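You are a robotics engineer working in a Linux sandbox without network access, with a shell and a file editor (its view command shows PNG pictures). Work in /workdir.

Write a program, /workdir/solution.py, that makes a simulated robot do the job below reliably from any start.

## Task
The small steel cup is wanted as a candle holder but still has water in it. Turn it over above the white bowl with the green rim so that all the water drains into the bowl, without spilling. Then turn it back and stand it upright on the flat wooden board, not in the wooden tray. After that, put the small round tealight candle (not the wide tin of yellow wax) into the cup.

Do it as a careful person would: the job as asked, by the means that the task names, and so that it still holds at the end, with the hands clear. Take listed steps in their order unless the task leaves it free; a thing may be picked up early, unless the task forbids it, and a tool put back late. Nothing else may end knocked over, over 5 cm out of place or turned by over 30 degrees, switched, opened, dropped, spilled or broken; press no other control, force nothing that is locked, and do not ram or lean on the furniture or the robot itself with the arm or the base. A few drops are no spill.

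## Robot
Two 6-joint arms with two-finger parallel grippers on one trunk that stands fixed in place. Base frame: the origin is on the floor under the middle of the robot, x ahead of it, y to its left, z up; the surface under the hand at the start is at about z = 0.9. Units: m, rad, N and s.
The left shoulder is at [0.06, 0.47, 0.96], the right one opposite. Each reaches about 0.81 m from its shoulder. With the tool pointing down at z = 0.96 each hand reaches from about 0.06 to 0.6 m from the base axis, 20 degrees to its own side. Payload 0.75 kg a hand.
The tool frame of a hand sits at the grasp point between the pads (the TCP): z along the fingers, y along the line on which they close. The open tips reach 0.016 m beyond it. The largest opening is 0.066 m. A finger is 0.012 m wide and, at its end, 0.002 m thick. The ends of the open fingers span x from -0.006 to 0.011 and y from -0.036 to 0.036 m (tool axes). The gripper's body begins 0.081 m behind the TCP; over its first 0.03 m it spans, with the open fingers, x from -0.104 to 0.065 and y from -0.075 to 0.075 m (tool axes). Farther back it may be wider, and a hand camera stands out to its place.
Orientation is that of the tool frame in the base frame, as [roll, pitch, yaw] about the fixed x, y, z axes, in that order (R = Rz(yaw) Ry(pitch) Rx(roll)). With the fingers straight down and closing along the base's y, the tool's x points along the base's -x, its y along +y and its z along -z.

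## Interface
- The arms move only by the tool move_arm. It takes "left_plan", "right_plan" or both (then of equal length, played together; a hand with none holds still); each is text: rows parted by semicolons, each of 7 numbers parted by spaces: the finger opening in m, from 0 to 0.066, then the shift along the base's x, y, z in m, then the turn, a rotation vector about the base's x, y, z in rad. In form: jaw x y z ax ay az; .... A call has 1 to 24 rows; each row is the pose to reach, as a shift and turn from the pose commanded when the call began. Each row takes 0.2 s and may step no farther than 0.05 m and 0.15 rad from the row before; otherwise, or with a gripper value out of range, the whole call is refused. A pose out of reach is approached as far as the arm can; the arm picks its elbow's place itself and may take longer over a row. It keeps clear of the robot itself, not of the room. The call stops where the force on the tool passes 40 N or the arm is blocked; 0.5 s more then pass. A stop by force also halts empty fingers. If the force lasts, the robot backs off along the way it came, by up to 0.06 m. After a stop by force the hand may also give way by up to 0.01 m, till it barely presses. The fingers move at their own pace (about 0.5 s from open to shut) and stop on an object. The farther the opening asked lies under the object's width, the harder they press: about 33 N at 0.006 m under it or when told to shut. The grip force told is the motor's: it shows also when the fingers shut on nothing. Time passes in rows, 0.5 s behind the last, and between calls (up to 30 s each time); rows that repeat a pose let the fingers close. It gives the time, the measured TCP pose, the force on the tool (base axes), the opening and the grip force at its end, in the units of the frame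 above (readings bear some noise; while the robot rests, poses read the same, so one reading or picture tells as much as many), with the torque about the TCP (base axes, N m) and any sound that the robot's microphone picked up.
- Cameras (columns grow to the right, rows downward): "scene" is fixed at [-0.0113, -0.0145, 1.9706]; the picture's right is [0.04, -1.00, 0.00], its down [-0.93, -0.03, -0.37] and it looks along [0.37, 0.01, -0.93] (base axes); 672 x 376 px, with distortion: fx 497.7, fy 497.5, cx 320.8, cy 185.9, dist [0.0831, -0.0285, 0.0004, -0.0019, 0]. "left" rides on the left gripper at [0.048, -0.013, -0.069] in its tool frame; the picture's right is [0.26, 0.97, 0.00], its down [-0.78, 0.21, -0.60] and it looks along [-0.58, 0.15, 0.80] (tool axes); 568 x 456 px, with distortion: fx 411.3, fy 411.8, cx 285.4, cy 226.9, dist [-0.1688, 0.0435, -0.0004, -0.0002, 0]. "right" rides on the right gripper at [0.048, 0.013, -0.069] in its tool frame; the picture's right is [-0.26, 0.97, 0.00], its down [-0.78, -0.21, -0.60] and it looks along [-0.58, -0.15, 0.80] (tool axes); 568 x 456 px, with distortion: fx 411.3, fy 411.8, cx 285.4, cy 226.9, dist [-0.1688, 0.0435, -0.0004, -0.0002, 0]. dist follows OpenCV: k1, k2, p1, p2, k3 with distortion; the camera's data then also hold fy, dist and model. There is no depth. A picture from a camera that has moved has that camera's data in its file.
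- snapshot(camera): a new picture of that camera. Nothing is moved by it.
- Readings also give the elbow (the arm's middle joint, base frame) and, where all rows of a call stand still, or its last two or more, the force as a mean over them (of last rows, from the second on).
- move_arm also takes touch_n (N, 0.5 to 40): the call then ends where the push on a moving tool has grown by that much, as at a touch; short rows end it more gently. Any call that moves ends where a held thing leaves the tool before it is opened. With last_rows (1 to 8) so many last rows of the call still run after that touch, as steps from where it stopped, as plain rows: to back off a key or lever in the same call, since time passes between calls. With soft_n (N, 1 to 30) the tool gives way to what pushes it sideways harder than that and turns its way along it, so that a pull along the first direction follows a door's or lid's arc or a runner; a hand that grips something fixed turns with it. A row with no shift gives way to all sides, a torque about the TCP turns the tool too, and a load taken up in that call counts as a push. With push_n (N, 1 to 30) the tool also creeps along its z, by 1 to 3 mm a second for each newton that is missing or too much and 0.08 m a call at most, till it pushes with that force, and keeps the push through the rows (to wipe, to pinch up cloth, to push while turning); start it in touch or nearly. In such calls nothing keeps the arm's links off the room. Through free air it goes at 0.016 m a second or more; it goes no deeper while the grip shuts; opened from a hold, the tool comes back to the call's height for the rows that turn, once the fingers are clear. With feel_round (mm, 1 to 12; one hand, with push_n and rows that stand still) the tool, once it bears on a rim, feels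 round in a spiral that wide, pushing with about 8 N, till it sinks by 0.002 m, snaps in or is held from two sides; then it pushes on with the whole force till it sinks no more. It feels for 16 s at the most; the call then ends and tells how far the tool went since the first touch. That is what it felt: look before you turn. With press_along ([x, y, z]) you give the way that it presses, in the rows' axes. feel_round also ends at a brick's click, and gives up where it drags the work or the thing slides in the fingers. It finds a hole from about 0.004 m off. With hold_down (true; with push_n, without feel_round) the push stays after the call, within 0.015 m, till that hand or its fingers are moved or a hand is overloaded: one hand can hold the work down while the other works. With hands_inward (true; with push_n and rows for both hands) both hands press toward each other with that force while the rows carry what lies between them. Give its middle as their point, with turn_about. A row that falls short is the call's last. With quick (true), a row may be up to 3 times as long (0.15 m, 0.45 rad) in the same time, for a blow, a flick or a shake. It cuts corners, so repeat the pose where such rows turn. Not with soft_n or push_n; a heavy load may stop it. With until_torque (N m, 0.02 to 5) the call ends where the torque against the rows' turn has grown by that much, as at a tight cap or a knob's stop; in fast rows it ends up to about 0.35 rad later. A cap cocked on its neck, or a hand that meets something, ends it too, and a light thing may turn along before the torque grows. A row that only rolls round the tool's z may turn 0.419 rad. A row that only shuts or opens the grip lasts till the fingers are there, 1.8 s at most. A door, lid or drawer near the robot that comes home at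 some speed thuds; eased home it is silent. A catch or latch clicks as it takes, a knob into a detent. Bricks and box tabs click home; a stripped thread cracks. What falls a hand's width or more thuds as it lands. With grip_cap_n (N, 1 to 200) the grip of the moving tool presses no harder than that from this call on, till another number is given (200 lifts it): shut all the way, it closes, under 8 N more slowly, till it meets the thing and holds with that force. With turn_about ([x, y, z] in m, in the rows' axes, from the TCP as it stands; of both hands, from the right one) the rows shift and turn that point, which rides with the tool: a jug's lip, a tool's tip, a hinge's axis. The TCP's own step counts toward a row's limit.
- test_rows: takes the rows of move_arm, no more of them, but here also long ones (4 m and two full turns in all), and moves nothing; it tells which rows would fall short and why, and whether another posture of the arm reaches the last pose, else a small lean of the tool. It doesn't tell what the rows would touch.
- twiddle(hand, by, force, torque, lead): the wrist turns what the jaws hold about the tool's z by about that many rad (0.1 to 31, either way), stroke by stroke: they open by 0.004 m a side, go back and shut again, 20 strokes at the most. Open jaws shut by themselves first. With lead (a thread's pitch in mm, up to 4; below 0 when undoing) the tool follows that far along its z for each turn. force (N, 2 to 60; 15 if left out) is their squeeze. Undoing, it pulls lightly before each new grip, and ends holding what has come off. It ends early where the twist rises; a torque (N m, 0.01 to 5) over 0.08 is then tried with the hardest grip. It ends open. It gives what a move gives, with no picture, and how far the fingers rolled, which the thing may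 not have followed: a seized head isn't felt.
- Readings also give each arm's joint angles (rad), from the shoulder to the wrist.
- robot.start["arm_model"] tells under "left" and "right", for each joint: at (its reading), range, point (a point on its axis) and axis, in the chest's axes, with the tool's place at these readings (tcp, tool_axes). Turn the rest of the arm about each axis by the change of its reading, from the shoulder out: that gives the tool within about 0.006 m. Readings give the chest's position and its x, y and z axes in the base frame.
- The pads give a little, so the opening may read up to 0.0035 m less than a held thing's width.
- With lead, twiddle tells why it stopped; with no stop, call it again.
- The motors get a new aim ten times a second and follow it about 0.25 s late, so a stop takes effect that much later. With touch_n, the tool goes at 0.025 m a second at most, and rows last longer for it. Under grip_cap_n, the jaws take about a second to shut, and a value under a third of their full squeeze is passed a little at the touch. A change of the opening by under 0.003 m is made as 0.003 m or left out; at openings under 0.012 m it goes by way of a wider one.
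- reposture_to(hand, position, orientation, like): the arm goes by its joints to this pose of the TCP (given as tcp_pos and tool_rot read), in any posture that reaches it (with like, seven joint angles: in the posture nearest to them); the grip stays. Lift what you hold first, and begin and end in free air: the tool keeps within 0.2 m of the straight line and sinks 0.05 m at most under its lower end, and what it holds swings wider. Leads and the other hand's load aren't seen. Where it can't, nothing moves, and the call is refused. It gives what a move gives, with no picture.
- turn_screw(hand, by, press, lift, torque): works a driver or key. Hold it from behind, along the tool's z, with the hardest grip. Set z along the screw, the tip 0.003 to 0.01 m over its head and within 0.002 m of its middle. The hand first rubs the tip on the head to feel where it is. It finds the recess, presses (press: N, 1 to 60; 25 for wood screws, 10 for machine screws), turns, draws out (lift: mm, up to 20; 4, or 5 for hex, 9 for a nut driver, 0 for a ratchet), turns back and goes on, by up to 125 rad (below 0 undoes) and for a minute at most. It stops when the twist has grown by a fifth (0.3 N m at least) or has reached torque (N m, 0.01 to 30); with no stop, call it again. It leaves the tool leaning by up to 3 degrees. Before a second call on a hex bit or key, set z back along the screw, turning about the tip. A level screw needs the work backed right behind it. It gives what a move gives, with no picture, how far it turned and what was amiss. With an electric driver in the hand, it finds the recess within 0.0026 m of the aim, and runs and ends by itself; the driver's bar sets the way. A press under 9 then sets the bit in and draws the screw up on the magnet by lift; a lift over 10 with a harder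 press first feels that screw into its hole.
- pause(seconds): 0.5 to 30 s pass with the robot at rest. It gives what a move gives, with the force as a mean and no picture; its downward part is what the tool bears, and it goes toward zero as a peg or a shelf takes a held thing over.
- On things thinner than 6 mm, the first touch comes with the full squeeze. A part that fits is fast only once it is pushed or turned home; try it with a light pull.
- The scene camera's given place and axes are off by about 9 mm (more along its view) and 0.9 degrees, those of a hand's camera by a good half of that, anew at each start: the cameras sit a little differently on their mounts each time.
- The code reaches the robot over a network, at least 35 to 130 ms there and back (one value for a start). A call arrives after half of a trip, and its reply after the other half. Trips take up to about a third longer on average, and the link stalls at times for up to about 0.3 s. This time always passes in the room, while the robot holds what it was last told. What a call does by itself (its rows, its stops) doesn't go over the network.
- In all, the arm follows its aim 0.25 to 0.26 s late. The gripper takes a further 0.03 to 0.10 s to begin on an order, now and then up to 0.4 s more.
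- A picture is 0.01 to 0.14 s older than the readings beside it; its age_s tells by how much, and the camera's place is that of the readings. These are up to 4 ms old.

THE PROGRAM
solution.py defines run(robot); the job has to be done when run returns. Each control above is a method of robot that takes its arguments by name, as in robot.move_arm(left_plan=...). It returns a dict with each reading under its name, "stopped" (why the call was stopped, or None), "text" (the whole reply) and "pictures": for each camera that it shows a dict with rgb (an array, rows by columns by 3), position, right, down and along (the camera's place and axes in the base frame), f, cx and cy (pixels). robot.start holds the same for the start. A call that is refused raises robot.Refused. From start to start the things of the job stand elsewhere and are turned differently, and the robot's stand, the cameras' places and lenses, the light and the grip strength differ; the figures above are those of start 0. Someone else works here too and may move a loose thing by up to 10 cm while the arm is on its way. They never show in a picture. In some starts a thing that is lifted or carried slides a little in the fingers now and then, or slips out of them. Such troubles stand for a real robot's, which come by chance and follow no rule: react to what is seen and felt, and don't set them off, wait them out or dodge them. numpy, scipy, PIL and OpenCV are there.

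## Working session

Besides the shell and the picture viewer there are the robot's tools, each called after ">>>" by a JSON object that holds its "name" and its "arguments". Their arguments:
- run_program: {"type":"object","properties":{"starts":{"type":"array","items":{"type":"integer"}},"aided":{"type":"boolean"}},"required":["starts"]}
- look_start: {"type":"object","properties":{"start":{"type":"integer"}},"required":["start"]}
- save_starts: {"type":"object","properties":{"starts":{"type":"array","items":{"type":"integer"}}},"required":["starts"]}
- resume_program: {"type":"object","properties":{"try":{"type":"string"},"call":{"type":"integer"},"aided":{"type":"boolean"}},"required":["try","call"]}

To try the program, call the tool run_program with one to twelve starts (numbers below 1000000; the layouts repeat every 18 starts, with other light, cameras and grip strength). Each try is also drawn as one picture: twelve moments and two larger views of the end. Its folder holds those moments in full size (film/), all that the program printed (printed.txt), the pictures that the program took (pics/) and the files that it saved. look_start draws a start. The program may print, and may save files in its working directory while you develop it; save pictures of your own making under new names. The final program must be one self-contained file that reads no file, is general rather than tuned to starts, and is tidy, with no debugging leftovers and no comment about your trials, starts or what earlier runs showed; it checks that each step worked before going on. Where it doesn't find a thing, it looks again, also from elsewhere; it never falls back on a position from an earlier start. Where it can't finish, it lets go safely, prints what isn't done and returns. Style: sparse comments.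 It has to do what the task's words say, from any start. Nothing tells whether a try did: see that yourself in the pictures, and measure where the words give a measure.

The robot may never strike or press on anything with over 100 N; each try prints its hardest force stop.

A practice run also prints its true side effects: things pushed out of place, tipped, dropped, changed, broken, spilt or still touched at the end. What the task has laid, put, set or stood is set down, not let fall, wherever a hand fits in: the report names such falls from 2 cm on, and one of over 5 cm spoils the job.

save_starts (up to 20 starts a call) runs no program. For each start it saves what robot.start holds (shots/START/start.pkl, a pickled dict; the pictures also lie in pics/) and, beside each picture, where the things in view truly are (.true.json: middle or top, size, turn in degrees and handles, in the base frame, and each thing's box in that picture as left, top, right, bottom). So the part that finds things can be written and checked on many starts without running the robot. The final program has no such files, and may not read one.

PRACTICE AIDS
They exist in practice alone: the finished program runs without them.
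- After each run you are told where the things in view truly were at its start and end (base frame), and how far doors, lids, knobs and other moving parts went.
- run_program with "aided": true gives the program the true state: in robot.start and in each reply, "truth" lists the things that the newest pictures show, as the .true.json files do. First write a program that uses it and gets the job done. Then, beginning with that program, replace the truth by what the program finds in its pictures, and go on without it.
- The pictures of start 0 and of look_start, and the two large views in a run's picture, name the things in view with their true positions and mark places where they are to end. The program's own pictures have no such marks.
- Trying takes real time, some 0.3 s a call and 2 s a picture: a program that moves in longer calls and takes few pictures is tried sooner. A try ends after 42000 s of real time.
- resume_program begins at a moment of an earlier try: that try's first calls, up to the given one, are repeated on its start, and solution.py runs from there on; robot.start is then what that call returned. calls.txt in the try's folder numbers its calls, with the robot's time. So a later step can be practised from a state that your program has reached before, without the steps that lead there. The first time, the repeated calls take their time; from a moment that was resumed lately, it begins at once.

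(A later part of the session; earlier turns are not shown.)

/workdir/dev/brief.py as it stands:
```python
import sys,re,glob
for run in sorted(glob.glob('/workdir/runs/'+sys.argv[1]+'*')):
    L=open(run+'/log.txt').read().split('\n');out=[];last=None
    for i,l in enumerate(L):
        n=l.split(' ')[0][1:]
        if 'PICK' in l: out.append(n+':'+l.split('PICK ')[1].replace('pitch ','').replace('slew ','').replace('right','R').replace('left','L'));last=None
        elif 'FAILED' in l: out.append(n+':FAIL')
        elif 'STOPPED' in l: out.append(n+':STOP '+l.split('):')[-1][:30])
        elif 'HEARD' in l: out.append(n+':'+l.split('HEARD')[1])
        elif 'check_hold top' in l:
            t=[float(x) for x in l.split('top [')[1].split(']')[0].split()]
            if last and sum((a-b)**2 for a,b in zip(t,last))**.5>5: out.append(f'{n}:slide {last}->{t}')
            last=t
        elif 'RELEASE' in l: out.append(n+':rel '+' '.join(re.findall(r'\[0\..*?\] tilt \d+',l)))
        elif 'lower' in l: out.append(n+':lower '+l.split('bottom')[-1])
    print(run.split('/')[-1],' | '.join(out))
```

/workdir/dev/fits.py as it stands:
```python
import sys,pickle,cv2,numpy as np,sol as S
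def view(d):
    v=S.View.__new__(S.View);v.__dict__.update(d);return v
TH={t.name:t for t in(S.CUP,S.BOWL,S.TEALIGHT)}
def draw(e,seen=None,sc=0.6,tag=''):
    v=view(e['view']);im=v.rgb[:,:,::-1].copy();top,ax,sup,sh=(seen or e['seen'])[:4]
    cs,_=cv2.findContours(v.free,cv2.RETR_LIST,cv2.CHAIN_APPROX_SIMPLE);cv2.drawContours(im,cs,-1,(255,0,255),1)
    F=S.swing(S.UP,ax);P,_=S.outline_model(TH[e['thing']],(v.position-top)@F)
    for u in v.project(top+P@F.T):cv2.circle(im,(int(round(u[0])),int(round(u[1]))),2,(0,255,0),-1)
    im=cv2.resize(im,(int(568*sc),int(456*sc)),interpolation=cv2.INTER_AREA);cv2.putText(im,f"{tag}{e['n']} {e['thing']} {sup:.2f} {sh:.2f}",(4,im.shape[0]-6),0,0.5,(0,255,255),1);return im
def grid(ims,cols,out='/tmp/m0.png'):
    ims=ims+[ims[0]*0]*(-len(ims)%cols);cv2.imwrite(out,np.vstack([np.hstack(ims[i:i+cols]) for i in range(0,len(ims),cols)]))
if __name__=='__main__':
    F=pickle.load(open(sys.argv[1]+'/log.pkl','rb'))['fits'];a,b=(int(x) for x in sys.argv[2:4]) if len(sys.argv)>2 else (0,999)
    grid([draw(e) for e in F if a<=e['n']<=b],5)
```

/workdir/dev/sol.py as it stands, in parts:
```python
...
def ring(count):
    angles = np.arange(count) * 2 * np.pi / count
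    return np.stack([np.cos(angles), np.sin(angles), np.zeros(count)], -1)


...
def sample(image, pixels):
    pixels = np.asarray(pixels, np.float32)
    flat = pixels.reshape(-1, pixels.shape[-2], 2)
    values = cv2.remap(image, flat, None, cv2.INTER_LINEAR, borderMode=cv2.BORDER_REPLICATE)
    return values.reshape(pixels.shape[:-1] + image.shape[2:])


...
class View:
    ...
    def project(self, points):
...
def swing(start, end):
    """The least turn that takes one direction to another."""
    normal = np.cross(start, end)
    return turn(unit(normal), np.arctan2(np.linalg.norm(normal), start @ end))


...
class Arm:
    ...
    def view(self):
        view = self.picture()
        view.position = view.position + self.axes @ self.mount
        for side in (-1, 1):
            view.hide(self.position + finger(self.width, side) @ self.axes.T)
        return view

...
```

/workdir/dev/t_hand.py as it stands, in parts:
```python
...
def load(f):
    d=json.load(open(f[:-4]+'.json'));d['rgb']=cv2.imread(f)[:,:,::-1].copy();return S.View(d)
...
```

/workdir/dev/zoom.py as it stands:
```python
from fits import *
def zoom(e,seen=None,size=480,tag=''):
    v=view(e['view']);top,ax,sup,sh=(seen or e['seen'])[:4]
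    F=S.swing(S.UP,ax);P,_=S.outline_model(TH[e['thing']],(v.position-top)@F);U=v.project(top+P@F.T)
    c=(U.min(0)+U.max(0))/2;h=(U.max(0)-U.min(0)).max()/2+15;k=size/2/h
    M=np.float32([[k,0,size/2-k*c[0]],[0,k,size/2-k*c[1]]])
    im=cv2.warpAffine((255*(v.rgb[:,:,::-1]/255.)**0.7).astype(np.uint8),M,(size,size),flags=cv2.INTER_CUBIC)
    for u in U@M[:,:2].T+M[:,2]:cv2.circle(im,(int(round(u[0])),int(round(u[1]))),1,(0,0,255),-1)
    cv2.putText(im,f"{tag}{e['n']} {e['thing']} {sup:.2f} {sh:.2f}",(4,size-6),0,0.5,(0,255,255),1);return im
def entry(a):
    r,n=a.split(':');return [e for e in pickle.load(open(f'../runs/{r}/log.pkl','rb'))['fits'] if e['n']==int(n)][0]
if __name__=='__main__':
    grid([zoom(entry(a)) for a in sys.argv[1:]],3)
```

>>> {"name": "run_program", "arguments": {"starts": [12,13,14,15,16,17], "aided": true}}

```text
start 12: the program ran to its end; ended at 166 s after 113 calls; force stops 0; side effects: none; picture: runs/026_start12/film.png
truly, at the start (base frame, m): steel cup middle [0.244, 0.226, 0.925], turned -91.0 degrees; soup bowl middle [0.535, 0.156, 0.928], turned 79.0 degrees; dry cheese board middle [0.327, -0.176, 0.91], turned -27.0 degrees; tealight middle [0.401, 0.106, 0.91], turned 79.0 degrees; market tray middle [0.373, -0.5, 0.93], turned 90.0 degrees; felt waxing pad middle [0.333, 0.37, 0.925], turned 97.0 degrees; comfrey packet middle [0.48, 0.52, 0.909], turned 86.0 degrees; soap press lever middle [0.701, 0.4, 1.113], turned to -0.0 degrees (shut 0.0, open 53.0); open board wax tin middle [0.563, -0.73, 0.912], turned -90.0 degrees; cider bottle middle [0.66, -0.29, 0.988], turned 92.0 degrees
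truly, at the end (base frame, m): steel cup middle [0.306, -0.155, 0.945], turned -156.0 degrees; soup bowl middle [0.535, 0.156, 0.928], turned 78.0 degrees; dry cheese board middle [0.327, -0.176, 0.91], turned -27.0 degrees; tealight middle [0.312, -0.003, 0.91], turned 47.0 degrees; market tray middle [0.373, -0.5, 0.93], turned 90.0 degrees; felt waxing pad middle [0.333, 0.37, 0.925], turned 97.0 degrees; comfrey packet middle [0.48, 0.52, 0.909], turned 86.0 degrees; soap press lever middle [0.701, 0.4, 1.113], turned to -0.0 degrees (shut 0.0, open 53.0); open board wax tin middle [0.563, -0.73, 0.912], turned -90.0 degrees; cider bottle middle [0.66, -0.29, 0.988], turned 92.0 degrees
truly, parts that move: soap press lever turns from 0 (shut) to 53 (open) degrees: -0 at the start, -0 to -0 on the way, -0 at the end; bottle capper lever turns from 0 (shut) to 53 (open) degrees: -0 at the start, -0 to -0 on the way, -0 at the end
the right arm stopped in row 6 (right hand): the held thing left the tool; the commanded pose is now the measured one
The job is done.

start 13: the program ran to its end; ended at 150 s after 111 calls; force stops 0; side effects: none; picture: runs/026_start13/film.png
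truly, at the start (base frame, m): steel cup middle [0.343, 0.225, 0.925], turned 28.0 degrees; soup bowl middle [0.567, 0.175, 0.928], turned -46.0 degrees; dry cheese board middle [0.401, -0.212, 0.91], turned 164.0 degrees; tealight middle [0.305, -0.049, 0.91], turned -3.0 degrees; market tray middle [0.4, -0.53, 0.93], turned 90.0 degrees; felt waxing pad middle [0.36, 0.34, 0.925], turned 97.0 degrees
truly, at the end (base frame, m): steel cup middle [0.342, -0.178, 0.945], turned -43.0 degrees; soup bowl middle [0.567, 0.175, 0.928], turned -47.0 degrees; dry cheese board middle [0.401, -0.212, 0.91], turned 164.0 degrees; tealight middle [0.343, -0.179, 0.934], turned -19.0 degrees; market tray middle [0.4, -0.53, 0.93], turned 90.0 degrees; felt waxing pad middle [0.36, 0.34, 0.925], turned 97.0 degrees
truly, parts that move: soap press lever turns from 0 (shut) to 53 (open) degrees: -0 at the start, -0 to -0 on the way, -0 at the end; bottle capper lever turns from 0 (shut) to 53 (open) degrees: -0 at the start, -0 to -0 on the way, -0 at the end
the bowl is not where it was seen
The job is done.

start 14: the program ran to its end; ended at 135 s after 100 calls; force stops 0; side effects: none; picture: runs/026_start14/film.png
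truly, at the start (base frame, m): steel cup middle [0.565, 0.328, 0.925], turned 89.0 degrees; soup bowl middle [0.546, 0.123, 0.928], turned 154.0 degrees; dry cheese board middle [0.403, -0.109, 0.91], turned -150.0 degrees; tealight middle [0.29, 0.107, 0.91], turned -70.0 degrees; market tray middle [0.437, -0.45, 0.93], turned 90.0 degrees; felt waxing pad middle [0.397, 0.42, 0.925], turned 97.0 degrees; soap press lever middle [0.701, 0.45, 1.113], turned to -0.0 degrees (shut 0.0, open 53.0); comfrey packet middle [0.48, 0.57, 0.909], turned 86.0 degrees
truly, at the end (base frame, m): steel cup middle [0.388, -0.108, 0.945], turned 17.0 degrees; soup bowl middle [0.546, 0.123, 0.928], turned 154.0 degrees; dry cheese board middle [0.403, -0.109, 0.91], turned -150.0 degrees; tealight middle [0.389, -0.108, 0.934], turned -92.0 degrees; felt waxing pad middle [0.397, 0.42, 0.925], turned 97.0 degrees; market tray middle [0.437, -0.45, 0.93], turned 90.0 degrees; comfrey packet middle [0.48, 0.57, 0.909], turned 86.0 degrees; soap press lever middle [0.701, 0.45, 1.113], turned to -0.0 degrees (shut 0.0, open 53.0)
truly, parts that move: soap press lever turns from 0 (shut) to 53 (open) degrees: -0 at the start, -0 to -0 on the way, -0 at the end; bottle capper lever turns from 0 (shut) to 53 (open) degrees: -0 at the start, -0 to -0 on the way, -0 at the end
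The job is done.

start 15: the program ran to its end; ended at 133 s after 98 calls; force stops 0; side effects: none; picture: runs/026_start15/film.png
truly, at the start (base frame, m): steel cup middle [0.374, 0.18, 0.925], turned -57.0 degrees; soup bowl middle [0.583, 0.073, 0.928], turned -146.0 degrees; dry cheese board middle [0.404, -0.186, 0.91], turned -26.0 degrees; tealight middle [0.397, -0.011, 0.91], turned -72.0 degrees; market tray middle [0.433, -0.55, 0.93], turned 90.0 degrees; felt waxing pad middle [0.393, 0.32, 0.925], turned 97.0 degrees; cider bottle middle [0.66, -0.34, 0.988], turned 92.0 degrees
truly, at the end (base frame, m): steel cup middle [0.369, -0.15, 0.945], turned -114.0 degrees; soup bowl middle [0.583, 0.073, 0.928], turned -146.0 degrees; dry cheese board middle [0.404, -0.186, 0.91], turned -26.0 degrees; tealight middle [0.369, -0.15, 0.934], turned -64.0 degrees; market tray middle [0.433, -0.55, 0.93], turned 90.0 degrees; felt waxing pad middle [0.393, 0.32, 0.925], turned 97.0 degrees; comfrey packet middle [0.48, 0.47, 0.909], turned 86.0 degrees; cider bottle middle [0.66, -0.34, 0.988], turned 92.0 degrees
truly, parts that move: soap press lever turns from 0 (shut) to 53 (open) degrees: -0 at the start, -0 to -0 on the way, -0 at the end; bottle capper lever turns from 0 (shut) to 53 (open) degrees: -0 at the start, -0 to -0 on the way, -0 at the end
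The job is done.

start 16: the program ran to its end; ended at 172 s after 125 calls; force stops 0; side effects: none; picture: runs/026_start16/film.png
truly, at the start (base frame, m): steel cup middle [0.406, 0.021, 0.925], turned 14.0 degrees; soup bowl middle [0.54, 0.114, 0.928], turned 10.0 degrees; dry cheese board middle [0.4, -0.231, 0.91], turned 82.0 degrees; tealight middle [0.242, -0.095, 0.91], turned -104.0 degrees; comfrey packet middle [0.48, 0.47, 0.909], turned 86.0 degrees; felt waxing pad middle [0.36, 0.288, 0.925], turned 97.0 degrees; bottle capper lever middle [0.703, -0.17, 1.244], turned to -0.0 degrees (shut 0.0, open 53.0); soap press lever middle [0.701, 0.35, 1.113], turned to -0.0 degrees (shut 0.0, open 53.0)
truly, at the end (base frame, m): steel cup middle [0.394, -0.227, 0.945], turned 14.0 degrees; soup bowl middle [0.54, 0.114, 0.928], turned 10.0 degrees; dry cheese board middle [0.4, -0.231, 0.91], turned 82.0 degrees; tealight middle [0.394, -0.227, 0.934], turned -133.0 degrees; market tray middle [0.4, -0.582, 0.93], turned 90.0 degrees; felt waxing pad middle [0.36, 0.288, 0.925], turned 97.0 degrees; comfrey packet middle [0.48, 0.47, 0.909], turned 86.0 degrees; soap press lever middle [0.701, 0.35, 1.113], turned to -0.0 degrees (shut 0.0, open 53.0); cider bottle middle [0.66, -0.34, 0.988], turned 92.0 degrees
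truly, parts that move: bottle capper lever turns from 0 (shut) to 53 (open) degrees: -0 at the start, -0 to -0 on the way, -0 at the end; soap press lever turns from 0 (shut) to 53 (open) degrees: -0 at the start, -0 to -0 on the way, -0 at the end
The job is done.

start 17: the program ran to its end; ended at 191 s after 142 calls; force stops 0; side effects: none; picture: runs/026_start17/film.png
truly, at the start (base frame, m): steel cup middle [0.507, 0.273, 0.925], turned 5.0 degrees; soup bowl middle [0.468, 0.1, 0.928], turned 114.0 degrees; dry cheese board middle [0.392, -0.247, 0.91], turned 4.0 degrees; tealight middle [0.323, -0.105, 0.91], turned -62.0 degrees; market tray middle [0.45, -0.532, 0.93], turned 90.0 degrees; felt waxing pad middle [0.41, 0.338, 0.925], turned 97.0 degrees
truly, at the end (base frame, m): steel cup middle [0.447, -0.24, 0.945], turned -55.0 degrees; soup bowl middle [0.468, 0.1, 0.928], turned 113.0 degrees; dry cheese board middle [0.392, -0.247, 0.91], turned 4.0 degrees; tealight middle [0.448, -0.24, 0.934], turned -77.0 degrees; market tray middle [0.45, -0.532, 0.93], turned 90.0 degrees; felt waxing pad middle [0.41, 0.338, 0.925], turned 97.0 degrees
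truly, parts that move: soap press lever turns from 0 (shut) to 53 (open) degrees: -0 at the start, -0 to -0 on the way, -0 at the end; bottle capper lever turns from 0 (shut) to 53 (open) degrees: -0 at the start, -0 to -0 on the way, -0 at the end
the cup is not where it was seen
The job is done.
```

```bash
cd /workdir/dev && python brief.py 026
```

```text
026_start12 7:L cup 50 30 | 35:slide [-13.6, 0.7, -17.5]->[-16.2, -0.1, -22.6] | 51:lower  918.7 | 60:L tealight 80 15 | 81:lower  898.0 | 82:rel [0.306, -0.155, 0.945] tilt 0 [0.329, -0.011, 0.91] tilt 0 | 88:R tealight 90 0 | 101:STOP  the held thing left the tool; | 101:FAIL
026_start13 7:L cup 45 45 | 26:FAIL | 54:lower  917.9 | 64:R tealight 90 0 | 90:rel [0.342, -0.178, 0.945] tilt 0 [0.341, -0.178, 0.972] tilt 2
026_start14 7:L cup 45 45 | 49:lower  923.0 | 58:R tealight 72 0 | 87:rel [0.388, -0.108, 0.945] tilt 0 [0.388, -0.108, 0.969] tilt 3
026_start15 7:L cup 45 30 | 45:lower  931.6 | 54:R tealight 80 -15 | 82:rel [0.367, -0.151, 0.945] tilt 0 [0.367, -0.151, 0.972] tilt 1
026_start16 7:L cup 55 0 | 30:slide [-7.2, 0.2, -15.0]->[-12.3, 1.4, -23.0] | 46:lower  901.1 | 51:R cup 60 0 | 75:lower  924.0 | 83:R tealight 90 0 | 112:rel [0.392, -0.226, 0.945] tilt 0 [0.395, -0.225, 0.966] tilt 4
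026_start17 7:L cup 68 45 | 54:lower  894.1 | 60:R cup 68 0 | 64:FAIL | 69:R cup 68 -15 | 92:lower  923.1 | 100:R tealight 90 0 | 128:rel [0.446, -0.241, 0.945] tilt 0 [0.445, -0.242, 0.966] tilt 3
```

```bash
cd /workdir/dev && grep -E "^\[(9[6-9]|1[01][0-9]) " ../runs/026_start12/log.txt | cut -c1-170; echo; grep -E "^\[2[3-6] " ../runs/026_start13/log.txt | cut -c1-170; python - <<'E'
from zoom import *
import glob
ims=[]
for run in sorted(glob.glob('../runs/01[78]*')+glob.glob('../runs/02[56]*')):
    F=pickle.load(open(run+'/log.pkl','rb'))['fits']
    for p,e in zip(F,F[1:]):
        if e['thing']=='tealight' and e['search']==0.006:
            z=zoom(e,size=250,tag=run.split('_')[-1][5:]+':');ims.append(z)
            print(run[8:],e['n'],((e['seen'][0]-p['seen'][0])*1000).round(1),round(e['seen'][2],2),end='; ')
grid(ims,7)
E
```

```text
[96 138s] move r to [331. -10. 926.] err [-0.8 -0.5 -0.3] rot 0.2 w 65.9 within 0.002
[98 141s] grip (0, 12) w 36.3 at [330.7  -9.6 925.8]
[99 143s] move r to [331. -10. 951.] err [1.1 1.8 1.2] rot 0.8 w 36.3
[100 143s] fit tealight [329. -10. 945.] off [-0.9  1.2 -1.7] axis [ 0.5 -1.4] sup 0.81 shown 0.74 true [0.329, -0.009, 0.936] tilt 1
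[100 143s] check_hold top [3.6 0.9 6.6] pitch 90 w 36.3 secure True
[101 145s] STOPPED stopped in row 6 (right hand): the held thing left the tool; the commanded pose is now the measured one
[101 145s] move TROUBLE the right arm stopped in row 6 (right hand): the held thing left the tool; the commanded pose is now the measured one
[101 145s] FAILED
[101 145s] STEP recover
[102 146s] grip (0.066, 200) w 65.5 at [ 300.3  474.4 1170.8]
[103 151s] move r to [ 300. -470. 1160.] err [-0.5  1.  -1.8] rot 0.6 w 0.0
[105 154s] grip (0.066, 200) w 65.9 at [ 299.6 -469.1 1158.1]
[105 154s] STEP insert_tealight
[106 154s] likeness 0.8
[106 154s] notice (0.03,) board True [ 327. -181.  920.] true [0.327, -0.176, 0.91] tilt 0
[106 154s] notice (0.03,) cup True [ 310. -163.  970.] true [0.306, -0.155, 0.945] tilt 0
[107 159s] move r to [ 300. -175. 1045.] err [ 2.1  3.1 -0.3] rot 0.4 w 65.9
[107 159s] grip (0.066, 200) w 65.9 at [ 302.3 -171.8 1044.7]
[108 159s] fit cup [ 306. -155.  969.] off [-3.6  8.  -0.6] axis [2.7 0.5] sup 0.91 shown 1.00 true [0.306, -0.155, 0.945] tilt 0
[109 161s] move r to [ 309. -152. 1011.] err [-0.5  0.6 -0.6] rot 0.4 w 65.9
[109 161s] grip (0.066, 200) w 65.9 at [ 308.  -151.5 1010.8]
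[110 161s] fit cup [ 305. -156.  971.] off [-0.7 -1.   1.7] axis [0.1 0.5] sup 0.84 shown 1.00 true [0.306, -0.155, 0.945] tilt 0
[111 161s] fit tealight [ 300. -159.  943.] off [-4.7 -2.5  0. ] axis [ 0.8 -0.2] sup 0.76 shown 0.98 true [0.312, -0.003, 0.91] tilt 0
[111 161s] STEP confirm
[112 166s] move r to [ 300. -470. 1160.] err [ 0.3 -0.2 -4.3] rot 0.7 w 65.9
[113 166s] likeness 0.81
[113 166s] notice (0.03,) board True [ 327. -181.  920.] true [0.327, -0.176, 0.91] tilt 0
[113 166s] notice (0.03,) cup True [ 310. -163.  970.] true [0.306, -0.155, 0.945] tilt 0
[113 166s] END

[23 30s] fit cup [344. 230. 973.] off [2.4 0.4 0.5] axis [2.9 3.2] sup 0.87 shown 0.58 true [0.345, 0.226, 0.951] tilt 0
[23 30s] check_hold top [-11.2  -0.2 -11.3] pitch 45 w 50.2 secure True
[24 36s] move l to [ 486.  119. 1040.] err [ 1.4  1.  -8.9] rot 1.0 w 50.2
[25 36s] fit cup [ 486.  120. 1047.] off [-0.8  0.3  0.1] axis [0.7 0.7] sup 0.86 shown 0.57 true [0.487, 0.118, 1.025] tilt 2
[25 36s] check_hold top [-10.6  -0.1 -12. ] pitch 45 w 50.2 secure True
[26 36s] fit bowl [567. 171. 948.] off [ 2.4 -3.4 -7.5] axis [1.8 0.9] sup 0.68 shown 0.28 true [0.567, 0.175, 0.928] tilt 0
[26 36s] FAILED
[26 36s] STEP recover
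017_start11 126 [  1.2  -0.6 -28.5] 0.8; 017_start2 93 [ -2.3   0.2 -28.9] 0.79; 018_start4 131 [ -2.9   1.1 -24.7] 0.81; 018_start5 111 [ -2.9  -0.2 -26.5] 0.82; 018_start6 122 [  1.1  -0.2 -28.2] 0.84; 025_start0 117 [ -2.6   0.4 -26.6] 0.77; 025_start1 96 [  0.    0.7 -29.9] 0.75; 025_start10 105 [ -3.7  -0.1 -23.8] 0.83; 025_start3 101 [ -0.5   0.8 -27.6] 0.75; 025_start7 141 [  1.8  -0.1 -29.9] 0.83; 025_start9 131 [  0.8   0.7 -28.9] 0.77; 026_start12 111 [ -5.   -2.7 -28. ] 0.76; 026_start13 102 [ -0.1   0.5 -28.9] 0.83; 026_start14 98 [  0.2   0.  -29. ] 0.78; 026_start15 93 [ -1.7   0.3 -25.6] 0.75; 026_start16 123 [ -1.1  -0.4 -28.5] 0.72; 026_start17 140 [  1.9  -0.6 -27.8] 0.82; 
```

View /tmp/m0.png

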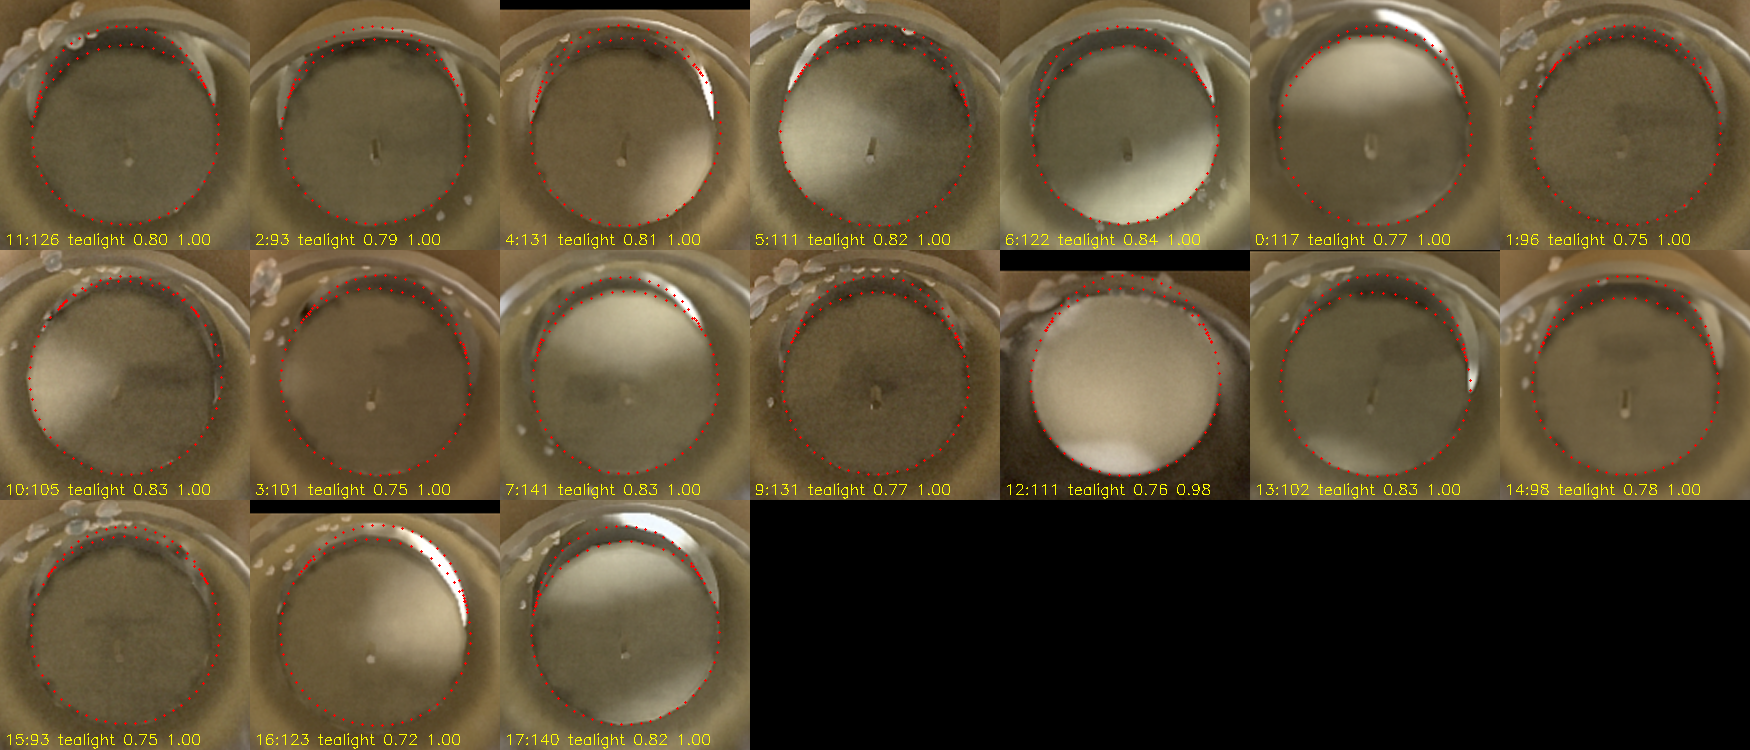

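```bash
cd /workdir/dev && cat > t_wick.py <<'E'
from zoom import *
import glob
def wick(view, top, axis):
    scale = view.focal[0] / np.linalg.norm(top - view.position) / 1000
    tone = np.log(view.rgb.mean(2, dtype=np.float32) + 20)
    fine = cv2.GaussianBlur(tone, (0, 0), 0.45 * scale)
    detail = np.abs(fine - cv2.medianBlur(view.rgb.mean(2).astype(np.uint8), 2*int(2*scale)+1).astype(np.float32).__add__(20).__array__().__abs__().__pow__(1).clip(1).__array__().astype(np.float32).__class__.__call__ if False else fine - np.log(cv2.medianBlur(view.rgb.mean(2).astype(np.uint8), 2*int(2*scale)+1) + np.float32(20)))
    around = S.ring(24) @ S.swing(S.UP, axis).T
    near = top + np.linspace(0.001, 0.009, 12)[:, None, None, None] * axis + np.array([0, 0.0005, 0.001, 0.0015])[:, None, None] * around
    far = top + np.linspace(0.007, 0.013, 8)[:, None, None] * around
    return S.sample(detail, view.project(near.reshape(-1, 3))).max(), np.percentile(S.sample(detail, view.project(far.reshape(-1, 3))), 80)
R={'in':[],'table':[],'empty':[],'blank':[]}
for run in sorted(glob.glob('../runs/01[78]*')+glob.glob('../runs/02[56]*')):
    F=pickle.load(open(run+'/log.pkl','rb'))['fits']
    for p,e in zip(F,F[1:]):
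        v=view(e['view']);top,ax,sup,sh=e['seen']
        if e['thing']=='tealight' and e['search']==0.006: R['empty' if 'start12' in run else 'in'].append(wick(v,top,ax))
        elif e['thing']=='tealight' and 'lean' not in e['kw'] and sup>0.69 and np.linalg.norm(top-v.position)<0.14:
            R['table'].append(wick(v,top,ax))
for k,r in R.items():
    if r:
        r=np.array(r);q=r[:,0]/(r[:,1]+0.004);o=np.argsort(q)
        print(k,len(r),[(round(float(a),3),round(float(b),3),round(float(c),1)) for (a,b),c in zip(r[o][:8],q[o])])
E
python t_wick.py
```

```text
in 16 [(0.052, 0.015, 2.8), (0.078, 0.017, 3.7), (0.127, 0.014, 7.0), (0.155, 0.016, 7.9), (0.2, 0.02, 8.3), (0.151, 0.013, 9.1), (0.139, 0.011, 9.5), (0.173, 0.013, 10.1)]
table 60 [(0.007, 0.015, 0.3), (0.006, 0.009, 0.4), (0.006, 0.007, 0.5), (0.005, 0.005, 0.5), (0.015, 0.019, 0.7), (0.008, 0.008, 0.7), (0.012, 0.012, 0.8), (0.016, 0.013, 0.9)]
empty 1 [(0.012, 0.008, 0.9)]
```

```bash
cd /workdir/dev && wc -l parts/*.py && cat build.sh && cat parts/a_head.py parts/b_view.py parts/c_find.py
```

```text
   55 parts/a_head.py
  102 parts/b_view.py
  115 parts/c_find.py
  188 parts/d_fit.py
  127 parts/e_kin.py
   64 parts/f_room.py
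  198 parts/g_arm.py
  137 parts/h_plan.py
  413 parts/i_job.py
 1399 total
#!/bin/sh
# build.sh        -> dev/sol.py ; build.sh dev -> solution.py with logging ; build.sh final -> clean solution.py
cd /workdir/dev; cat parts/*.py > sol.py
[ "$1" = dev ] && cat sol.py devlog.py > ../solution.py
[ "$1" = final ] && cp sol.py ../solution.py
python3 -c "import sol"
"""Empty the steel cup into the bowl, stand it on the board and put the tealight into it."""
from collections import namedtuple
from itertools import product

import cv2
import numpy as np
from scipy import ndimage
from scipy.interpolate import CubicSpline
from scipy.optimize import least_squares
from scipy.spatial.transform import Rotation

UP = np.array([0.0, 0.0, 1.0])
TABLE = 0.9
BACK = 0.52  # large things farther away than this count as tall
BOARD_SIZE = np.array([0.24, 0.16])
BOARD_HEIGHT = 0.02

Round = namedtuple("Round", "name radius foot height")
CUP = Round("cup", 0.0297, 0.0237, 0.050)
BOWL = Round("bowl", 0.061, 0.040, 0.055)
TEALIGHT = Round("tealight", 0.0187, 0.0187, 0.0185)
CUP_MOUTH = 0.0283

OPEN = 0.066
# Outline of a fingertip in the tool frame; y counts from the finger's inner face.
FINGER_EDGES = np.array([[[11.97, 8.06, 1.0], [9.01, 2.1, 15.3]],
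                         [[8.5, -0.1, 16.0], [0.5, -0.1, 16.0]],
                         [[-1.26, -0.07, 14.6], [-6.12, 1.29, 1.0]]]) / 1000


class Trouble(Exception):
    """A step that could not be done."""


def turn(axis, angle):
    return cv2.Rodrigues(np.asarray(axis, float) * angle)[0]


def rotvec(matrix):
    return Rotation.from_matrix(matrix).as_rotvec()


def unit(vector):
    return vector / (np.linalg.norm(vector, axis=-1, keepdims=True) + 1e-12)


def ring(count):
    angles = np.arange(count) * 2 * np.pi / count
    return np.stack([np.cos(angles), np.sin(angles), np.zeros(count)], -1)


def apart(a, b):
    return float(np.hypot(a[0] - b[0], a[1] - b[1]))


# ---------------------------------------------------------------- pictures

CELL = 0.002
MAP_X = np.arange(0.10, 0.80, CELL)
MAP_Y = np.arange(-0.66, 0.66, CELL)
MAP = np.dstack(np.meshgrid(MAP_X, MAP_Y, indexing="ij"))


def sample(image, pixels):
    pixels = np.asarray(pixels, np.float32)
    flat = pixels.reshape(-1, pixels.shape[-2], 2)
    values = cv2.remap(image, flat, None, cv2.INTER_LINEAR, borderMode=cv2.BORDER_REPLICATE)
    return values.reshape(pixels.shape[:-1] + image.shape[2:])


def shifted(image, rows, cols):
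    """The image as seen from (rows, cols) further on, zero outside."""
    matrix = np.float32([[1, 0, -cols], [0, 1, -rows]])
    return cv2.warpAffine(image, matrix, image.shape[1::-1])


def disc(radius):
    return cv2.getStructuringElement(cv2.MORPH_ELLIPSE, (2 * radius + 1, 2 * radius + 1))


def opened(mask, radius):
    return cv2.morphologyEx(mask.astype(np.uint8), cv2.MORPH_OPEN, disc(radius)) > 0


def colour_features(rgb, blur):
    """Log brightness, redness and yellowness."""
    r, g, b = np.log(cv2.GaussianBlur(rgb.astype(np.float32), (0, 0), blur) + 20).transpose(2, 0, 1)
    return np.dstack([(r + g + b) / 3, 1.5 * (r - g), 1.5 * (g - b)])


def gradients(image):
    """Change per pixel along columns and along rows."""
    return cv2.Sobel(image, cv2.CV_32F, 1, 0) / 8, cv2.Sobel(image, cv2.CV_32F, 0, 1) / 8


def edge_strength(across, along, half):
    """From 0 to 1: how clear an edge is, given the colour change across it and along it."""
    size = np.maximum(np.linalg.norm(across, axis=-1) - np.linalg.norm(along, axis=-1), 0)
    return size / (size + half)


class View:
    """A picture with the place of its camera and a mask of what the robot leaves in sight."""

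    def __init__(self, picture, fixed=False):
        self.fixed = fixed
        self.rgb = np.asarray(picture["rgb"])
        self.position = np.array(picture["position"], float)
        axes = np.array([picture["right"], picture["down"], picture["along"]], float).T
        self.axes = Rotation.from_matrix(axes).as_matrix()
        self.focal = np.array([picture["f"], picture.get("fy", picture["f"])], float)
        self.middle = np.array([picture["cx"], picture["cy"]], float)
        self.dist = np.array(picture.get("dist", np.zeros(5)), float)
        self.free = np.ones(self.rgb.shape[:2], np.uint8)

    def project(self, points):
        local = (points - self.position) @ self.axes
        depth = np.maximum(local[..., 2], 1e-3)
        x, y = local[..., 0] / depth, local[..., 1] / depth
        k1, k2, p1, p2, k3 = self.dist
        r2 = np.minimum(x * x + y * y, 1.5)
        radial = 1 + r2 * (k1 + r2 * (k2 + r2 * k3))
        bent = np.stack([x * radial + 2 * p1 * x * y + p2 * (r2 + 2 * x * x),
                         y * radial + p1 * (r2 + 2 * y * y) + 2 * p2 * x * y], -1)
        return np.clip(bent * self.focal + self.middle, -9000, 9000)

    def ray(self, pixel):
        matrix = np.array([[self.focal[0], 0, self.middle[0]], [0, self.focal[1], self.middle[1]], [0, 0, 1]])
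        x, y = cv2.undistortPoints(np.array([[pixel]], float), matrix, self.dist)[0, 0]
        return unit(self.axes @ [x, y, 1])

    def sees(self, pixels):
        pixels = np.asarray(pixels, np.float32)
        flat = pixels.reshape(-1, pixels.shape[-2], 2)
        return cv2.remap(self.free, flat, None, cv2.INTER_NEAREST).reshape(pixels.shape[:-1]) > 0

    def hide(self, points):
        hull = cv2.convexHull(self.project(points).round().astype(np.int32))
        cv2.fillConvexPoly(self.free, hull, 0)

    def plane(self, height):
        """The picture laid onto a level plane (rows along x, columns along y) and where it is valid."""
        pixels = self.project(np.dstack([MAP, np.full(MAP.shape[:2], height)])).astype(np.float32)
        image = cv2.remap(self.rgb, pixels, None, cv2.INTER_CUBIC, borderMode=cv2.BORDER_REPLICATE)
        return image, self.sees(pixels)


def map_point(row, col, height):
    return np.array([MAP_X[0] + row * CELL, MAP_Y[0] + col * CELL, height])


def peaks(score, spacing, count):
    rows, cols = np.nonzero((score == ndimage.maximum_filter(score, spacing)) & (score > 0))
    order = np.argsort(-score[rows, cols])[:count]
    return list(zip(rows[order], cols[order]))


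Board = namedtuple("Board", "top yaw")


def looks_like(thing, score, middle, border, around):
    """Judges an outline's score and the colours in its middle, at its border and around it."""
    brighter, _, yellower = middle - around
    if thing is CUP:
        wall = border - around
        return score > 0.4 and yellower < -0.12 and wall[0] < -0.3 and wall[1] > -0.27 and around[2] > 0.25
    if thing is BOWL:
        return score > 0.72 and brighter > 0 and yellower < -0.12
    return score > 0.68 and 0.03 < brighter < 0.75 and yellower < 0.06 and around[2] > 0.25


def find_round(view, thing):
    """Where the top of such a thing shows if it stands on the table, the likeliest place first."""
    height = TABLE + thing.height
    image, valid = view.plane(height)
    features = colour_features(image, 0.7)
    # The cup is darker than what lies around it, the other two are whiter.
    tone = -features[..., 0] if thing is CUP else features[..., 0] - features[..., 1:].sum(-1) * 0.5
    by_col, by_row = gradients(tone)
    inner = cv2.erode(valid.astype(np.uint8), np.ones((3, 3), np.uint8)).astype(np.float32)
    radius = thing.radius / CELL
    scales = (0.95, 0.975, 1.0, 1.025, 1.05) if thing is BOWL else (0.92, 1.0, 1.08)
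    total = np.zeros((len(scales),) + tone.shape, np.float32)
    seen = np.zeros_like(total)
    directions = ring(32)[:, :2]
    for dr, dc in directions:
        drop = np.maximum(-(by_row * dr + by_col * dc) - np.abs(by_row * dc - by_col * dr), 0)
        edge = drop / (drop + 0.03) * inner
        for k, scale in enumerate(scales):
            total[k] += shifted(edge, dr * radius * scale, dc * radius * scale)
            seen[k] += shifted(inner, dr * radius * scale, dc * radius * scale)
    score = (total / np.maximum(seen, 14 if thing is BOWL else 22)).max(0)
    score[MAP_X > (0.72 if thing is BOWL else 0.645)] = 0

    def colour(row, col, *shares):
        pixels = np.concatenate([[col, row] + directions * radius * share for share in shares])
        good = sample(inner, pixels) > 0.5
        return np.median(sample(features, pixels)[good], 0) if good.any() else np.full(3, np.nan)

    outside = (1.3, 1.5) if thing is BOWL else (1.4, 1.7, 2.0)
    return [map_point(*cell, height) for cell in peaks(score, int(radius), 12)
            if looks_like(thing, score[cell], colour(*cell, 0.2, 0.4, 0.6, 0.7), colour(*cell, 0.8),
                          colour(*cell, *outside))]


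def find_board(view, slack=1):
    """A plain rectangle of the board's size, or None. Its edges may be off by `slack` cells."""
    image, valid = view.plane(TABLE + BOARD_HEIGHT)
    features = colour_features(image, 0.7)
    by_col, by_row = gradients(features)
    inner = cv2.erode(valid.astype(np.uint8), np.ones((5, 5), np.uint8)).astype(np.float32)
    size = np.hypot(np.linalg.norm(by_col, axis=-1), np.linalg.norm(by_row, axis=-1))
    busy = np.clip(size / 0.04, 0, 1) ** 2 * inner
    half = (BOARD_SIZE / 2 / CELL).round().astype(int)
    side = int(np.hypot(*inner.shape)) // 2 * 2
    best, board = 0.28, None
    for yaw in np.radians(np.arange(0, 90, 2.0)):
        c, s = np.cos(yaw), np.sin(yaw)
        first, second = by_row * c + by_col * s, by_col * c - by_row * s
        layers = np.dstack([edge_strength(first, second, 0.02) * inner,
                            edge_strength(second, first, 0.02) * inner, busy, inner]).astype(np.float32)
        to_map = np.array([[c, s, 0], [-s, c, 0]])
        to_map[:, 2] = np.array(inner.shape[::-1]) / 2 - to_map[:, :2] @ [side / 2, side / 2]
        turned = cv2.warpAffine(layers, to_map, (side, side), flags=cv2.INTER_LINEAR | cv2.WARP_INVERSE_MAP)
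        across_rows, across_cols, clutter, known = cv2.split(turned)
        across_rows = cv2.dilate(across_rows, np.ones((2 * slack + 1, 1), np.uint8)) * known
        across_cols = cv2.dilate(across_cols, np.ones((1, 2 * slack + 1), np.uint8)) * known
        for (rows, cols), extra in ((half, 0), (half[::-1], np.pi / 2)):
            wide, tall = (2 * cols - 5, 1), (1, 2 * rows - 5)
            ends = (cv2.blur(across_rows, wide) + 0.02) / (cv2.blur(known, wide) + 0.1)
            flanks = (cv2.blur(across_cols, tall) + 0.02) / (cv2.blur(known, tall) + 0.1)
            sides = np.stack([np.roll(ends, rows, 0), np.roll(ends, -rows, 0),
                              np.roll(flanks, cols, 1), np.roll(flanks, -cols, 1)])
            face = (2 * cols - 9 - 2 * slack, 2 * rows - 9 - 2 * slack)
            shown = cv2.blur(known, face)
            score = 0.6 * sides.mean(0) + 0.4 * sides.min(0) - cv2.blur(clutter, face) / (shown + 1e-3)
            score[shown < 0.55] = -1
            row, col = np.unravel_index(score.argmax(), score.shape)
            x, y = to_map @ [col, row, 1]
            if score[row, col] > best and 0.2 < map_point(y, x, 0)[0] < 0.62:
                best, board = score[row, col], Board(map_point(y, x, TABLE + BOARD_HEIGHT), yaw + extra)
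    return board


def likeness(before, after, region):
    """From 0 to 1: how alike the fine detail of a region of the map is in two views from one place."""
    layers = []
    for view in (before, after):
        image, valid = view.plane(TABLE + BOARD_HEIGHT)
        region = region & (cv2.erode(valid.astype(np.uint8), disc(4)) > 0)
        layers.append(np.clip(colour_features(image, 0.8) - colour_features(image, 2.5), -0.04, 0.04))
    a, b = layers[0][region], layers[1][region]
    return np.sum(a * b) / np.sqrt(np.sum(a * a) * np.sum(b * b)) if region.sum() > 300 else 1.0


def find_clutter(view):
    """Masks on the map: the table, and what stands on it or may do so unseen."""
    image, valid = view.plane(TABLE + BOARD_HEIGHT)
    features = colour_features(image, 1.0)
    change = features - np.median(features[valid & (MAP_X > 0.25)[:, None]], 0)
    foreign = (change[..., 0] < -1.0) | (np.abs(change[..., 1]) > 0.35) | (change[..., 2] < -0.35)
    # The table's grain runs along y and shadows are soft, so sharp changes along y are outlines.
    detail = np.linalg.norm(gradients(features - colour_features(image, 4.0))[0], axis=-1)
    outlines = detail > 0.011 + 2.2 * np.median(detail[valid])

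    labels, _ = ndimage.label(opened(valid & ~foreign, 4))
    largest = labels == np.bincount(labels[labels > 0], minlength=2).argmax()
    table = np.zeros(valid.shape, np.uint8)
    cv2.fillConvexPoly(table, cv2.convexHull(cv2.findNonZero(largest.astype(np.uint8))), 1)
    table = (cv2.erode(table, disc(4)) > 0) & valid
    things = opened(~opened(~((outlines | foreign) & table), 6), 1)
    return table, things | ((MAP_X > BACK)[:, None] & ~table)
```

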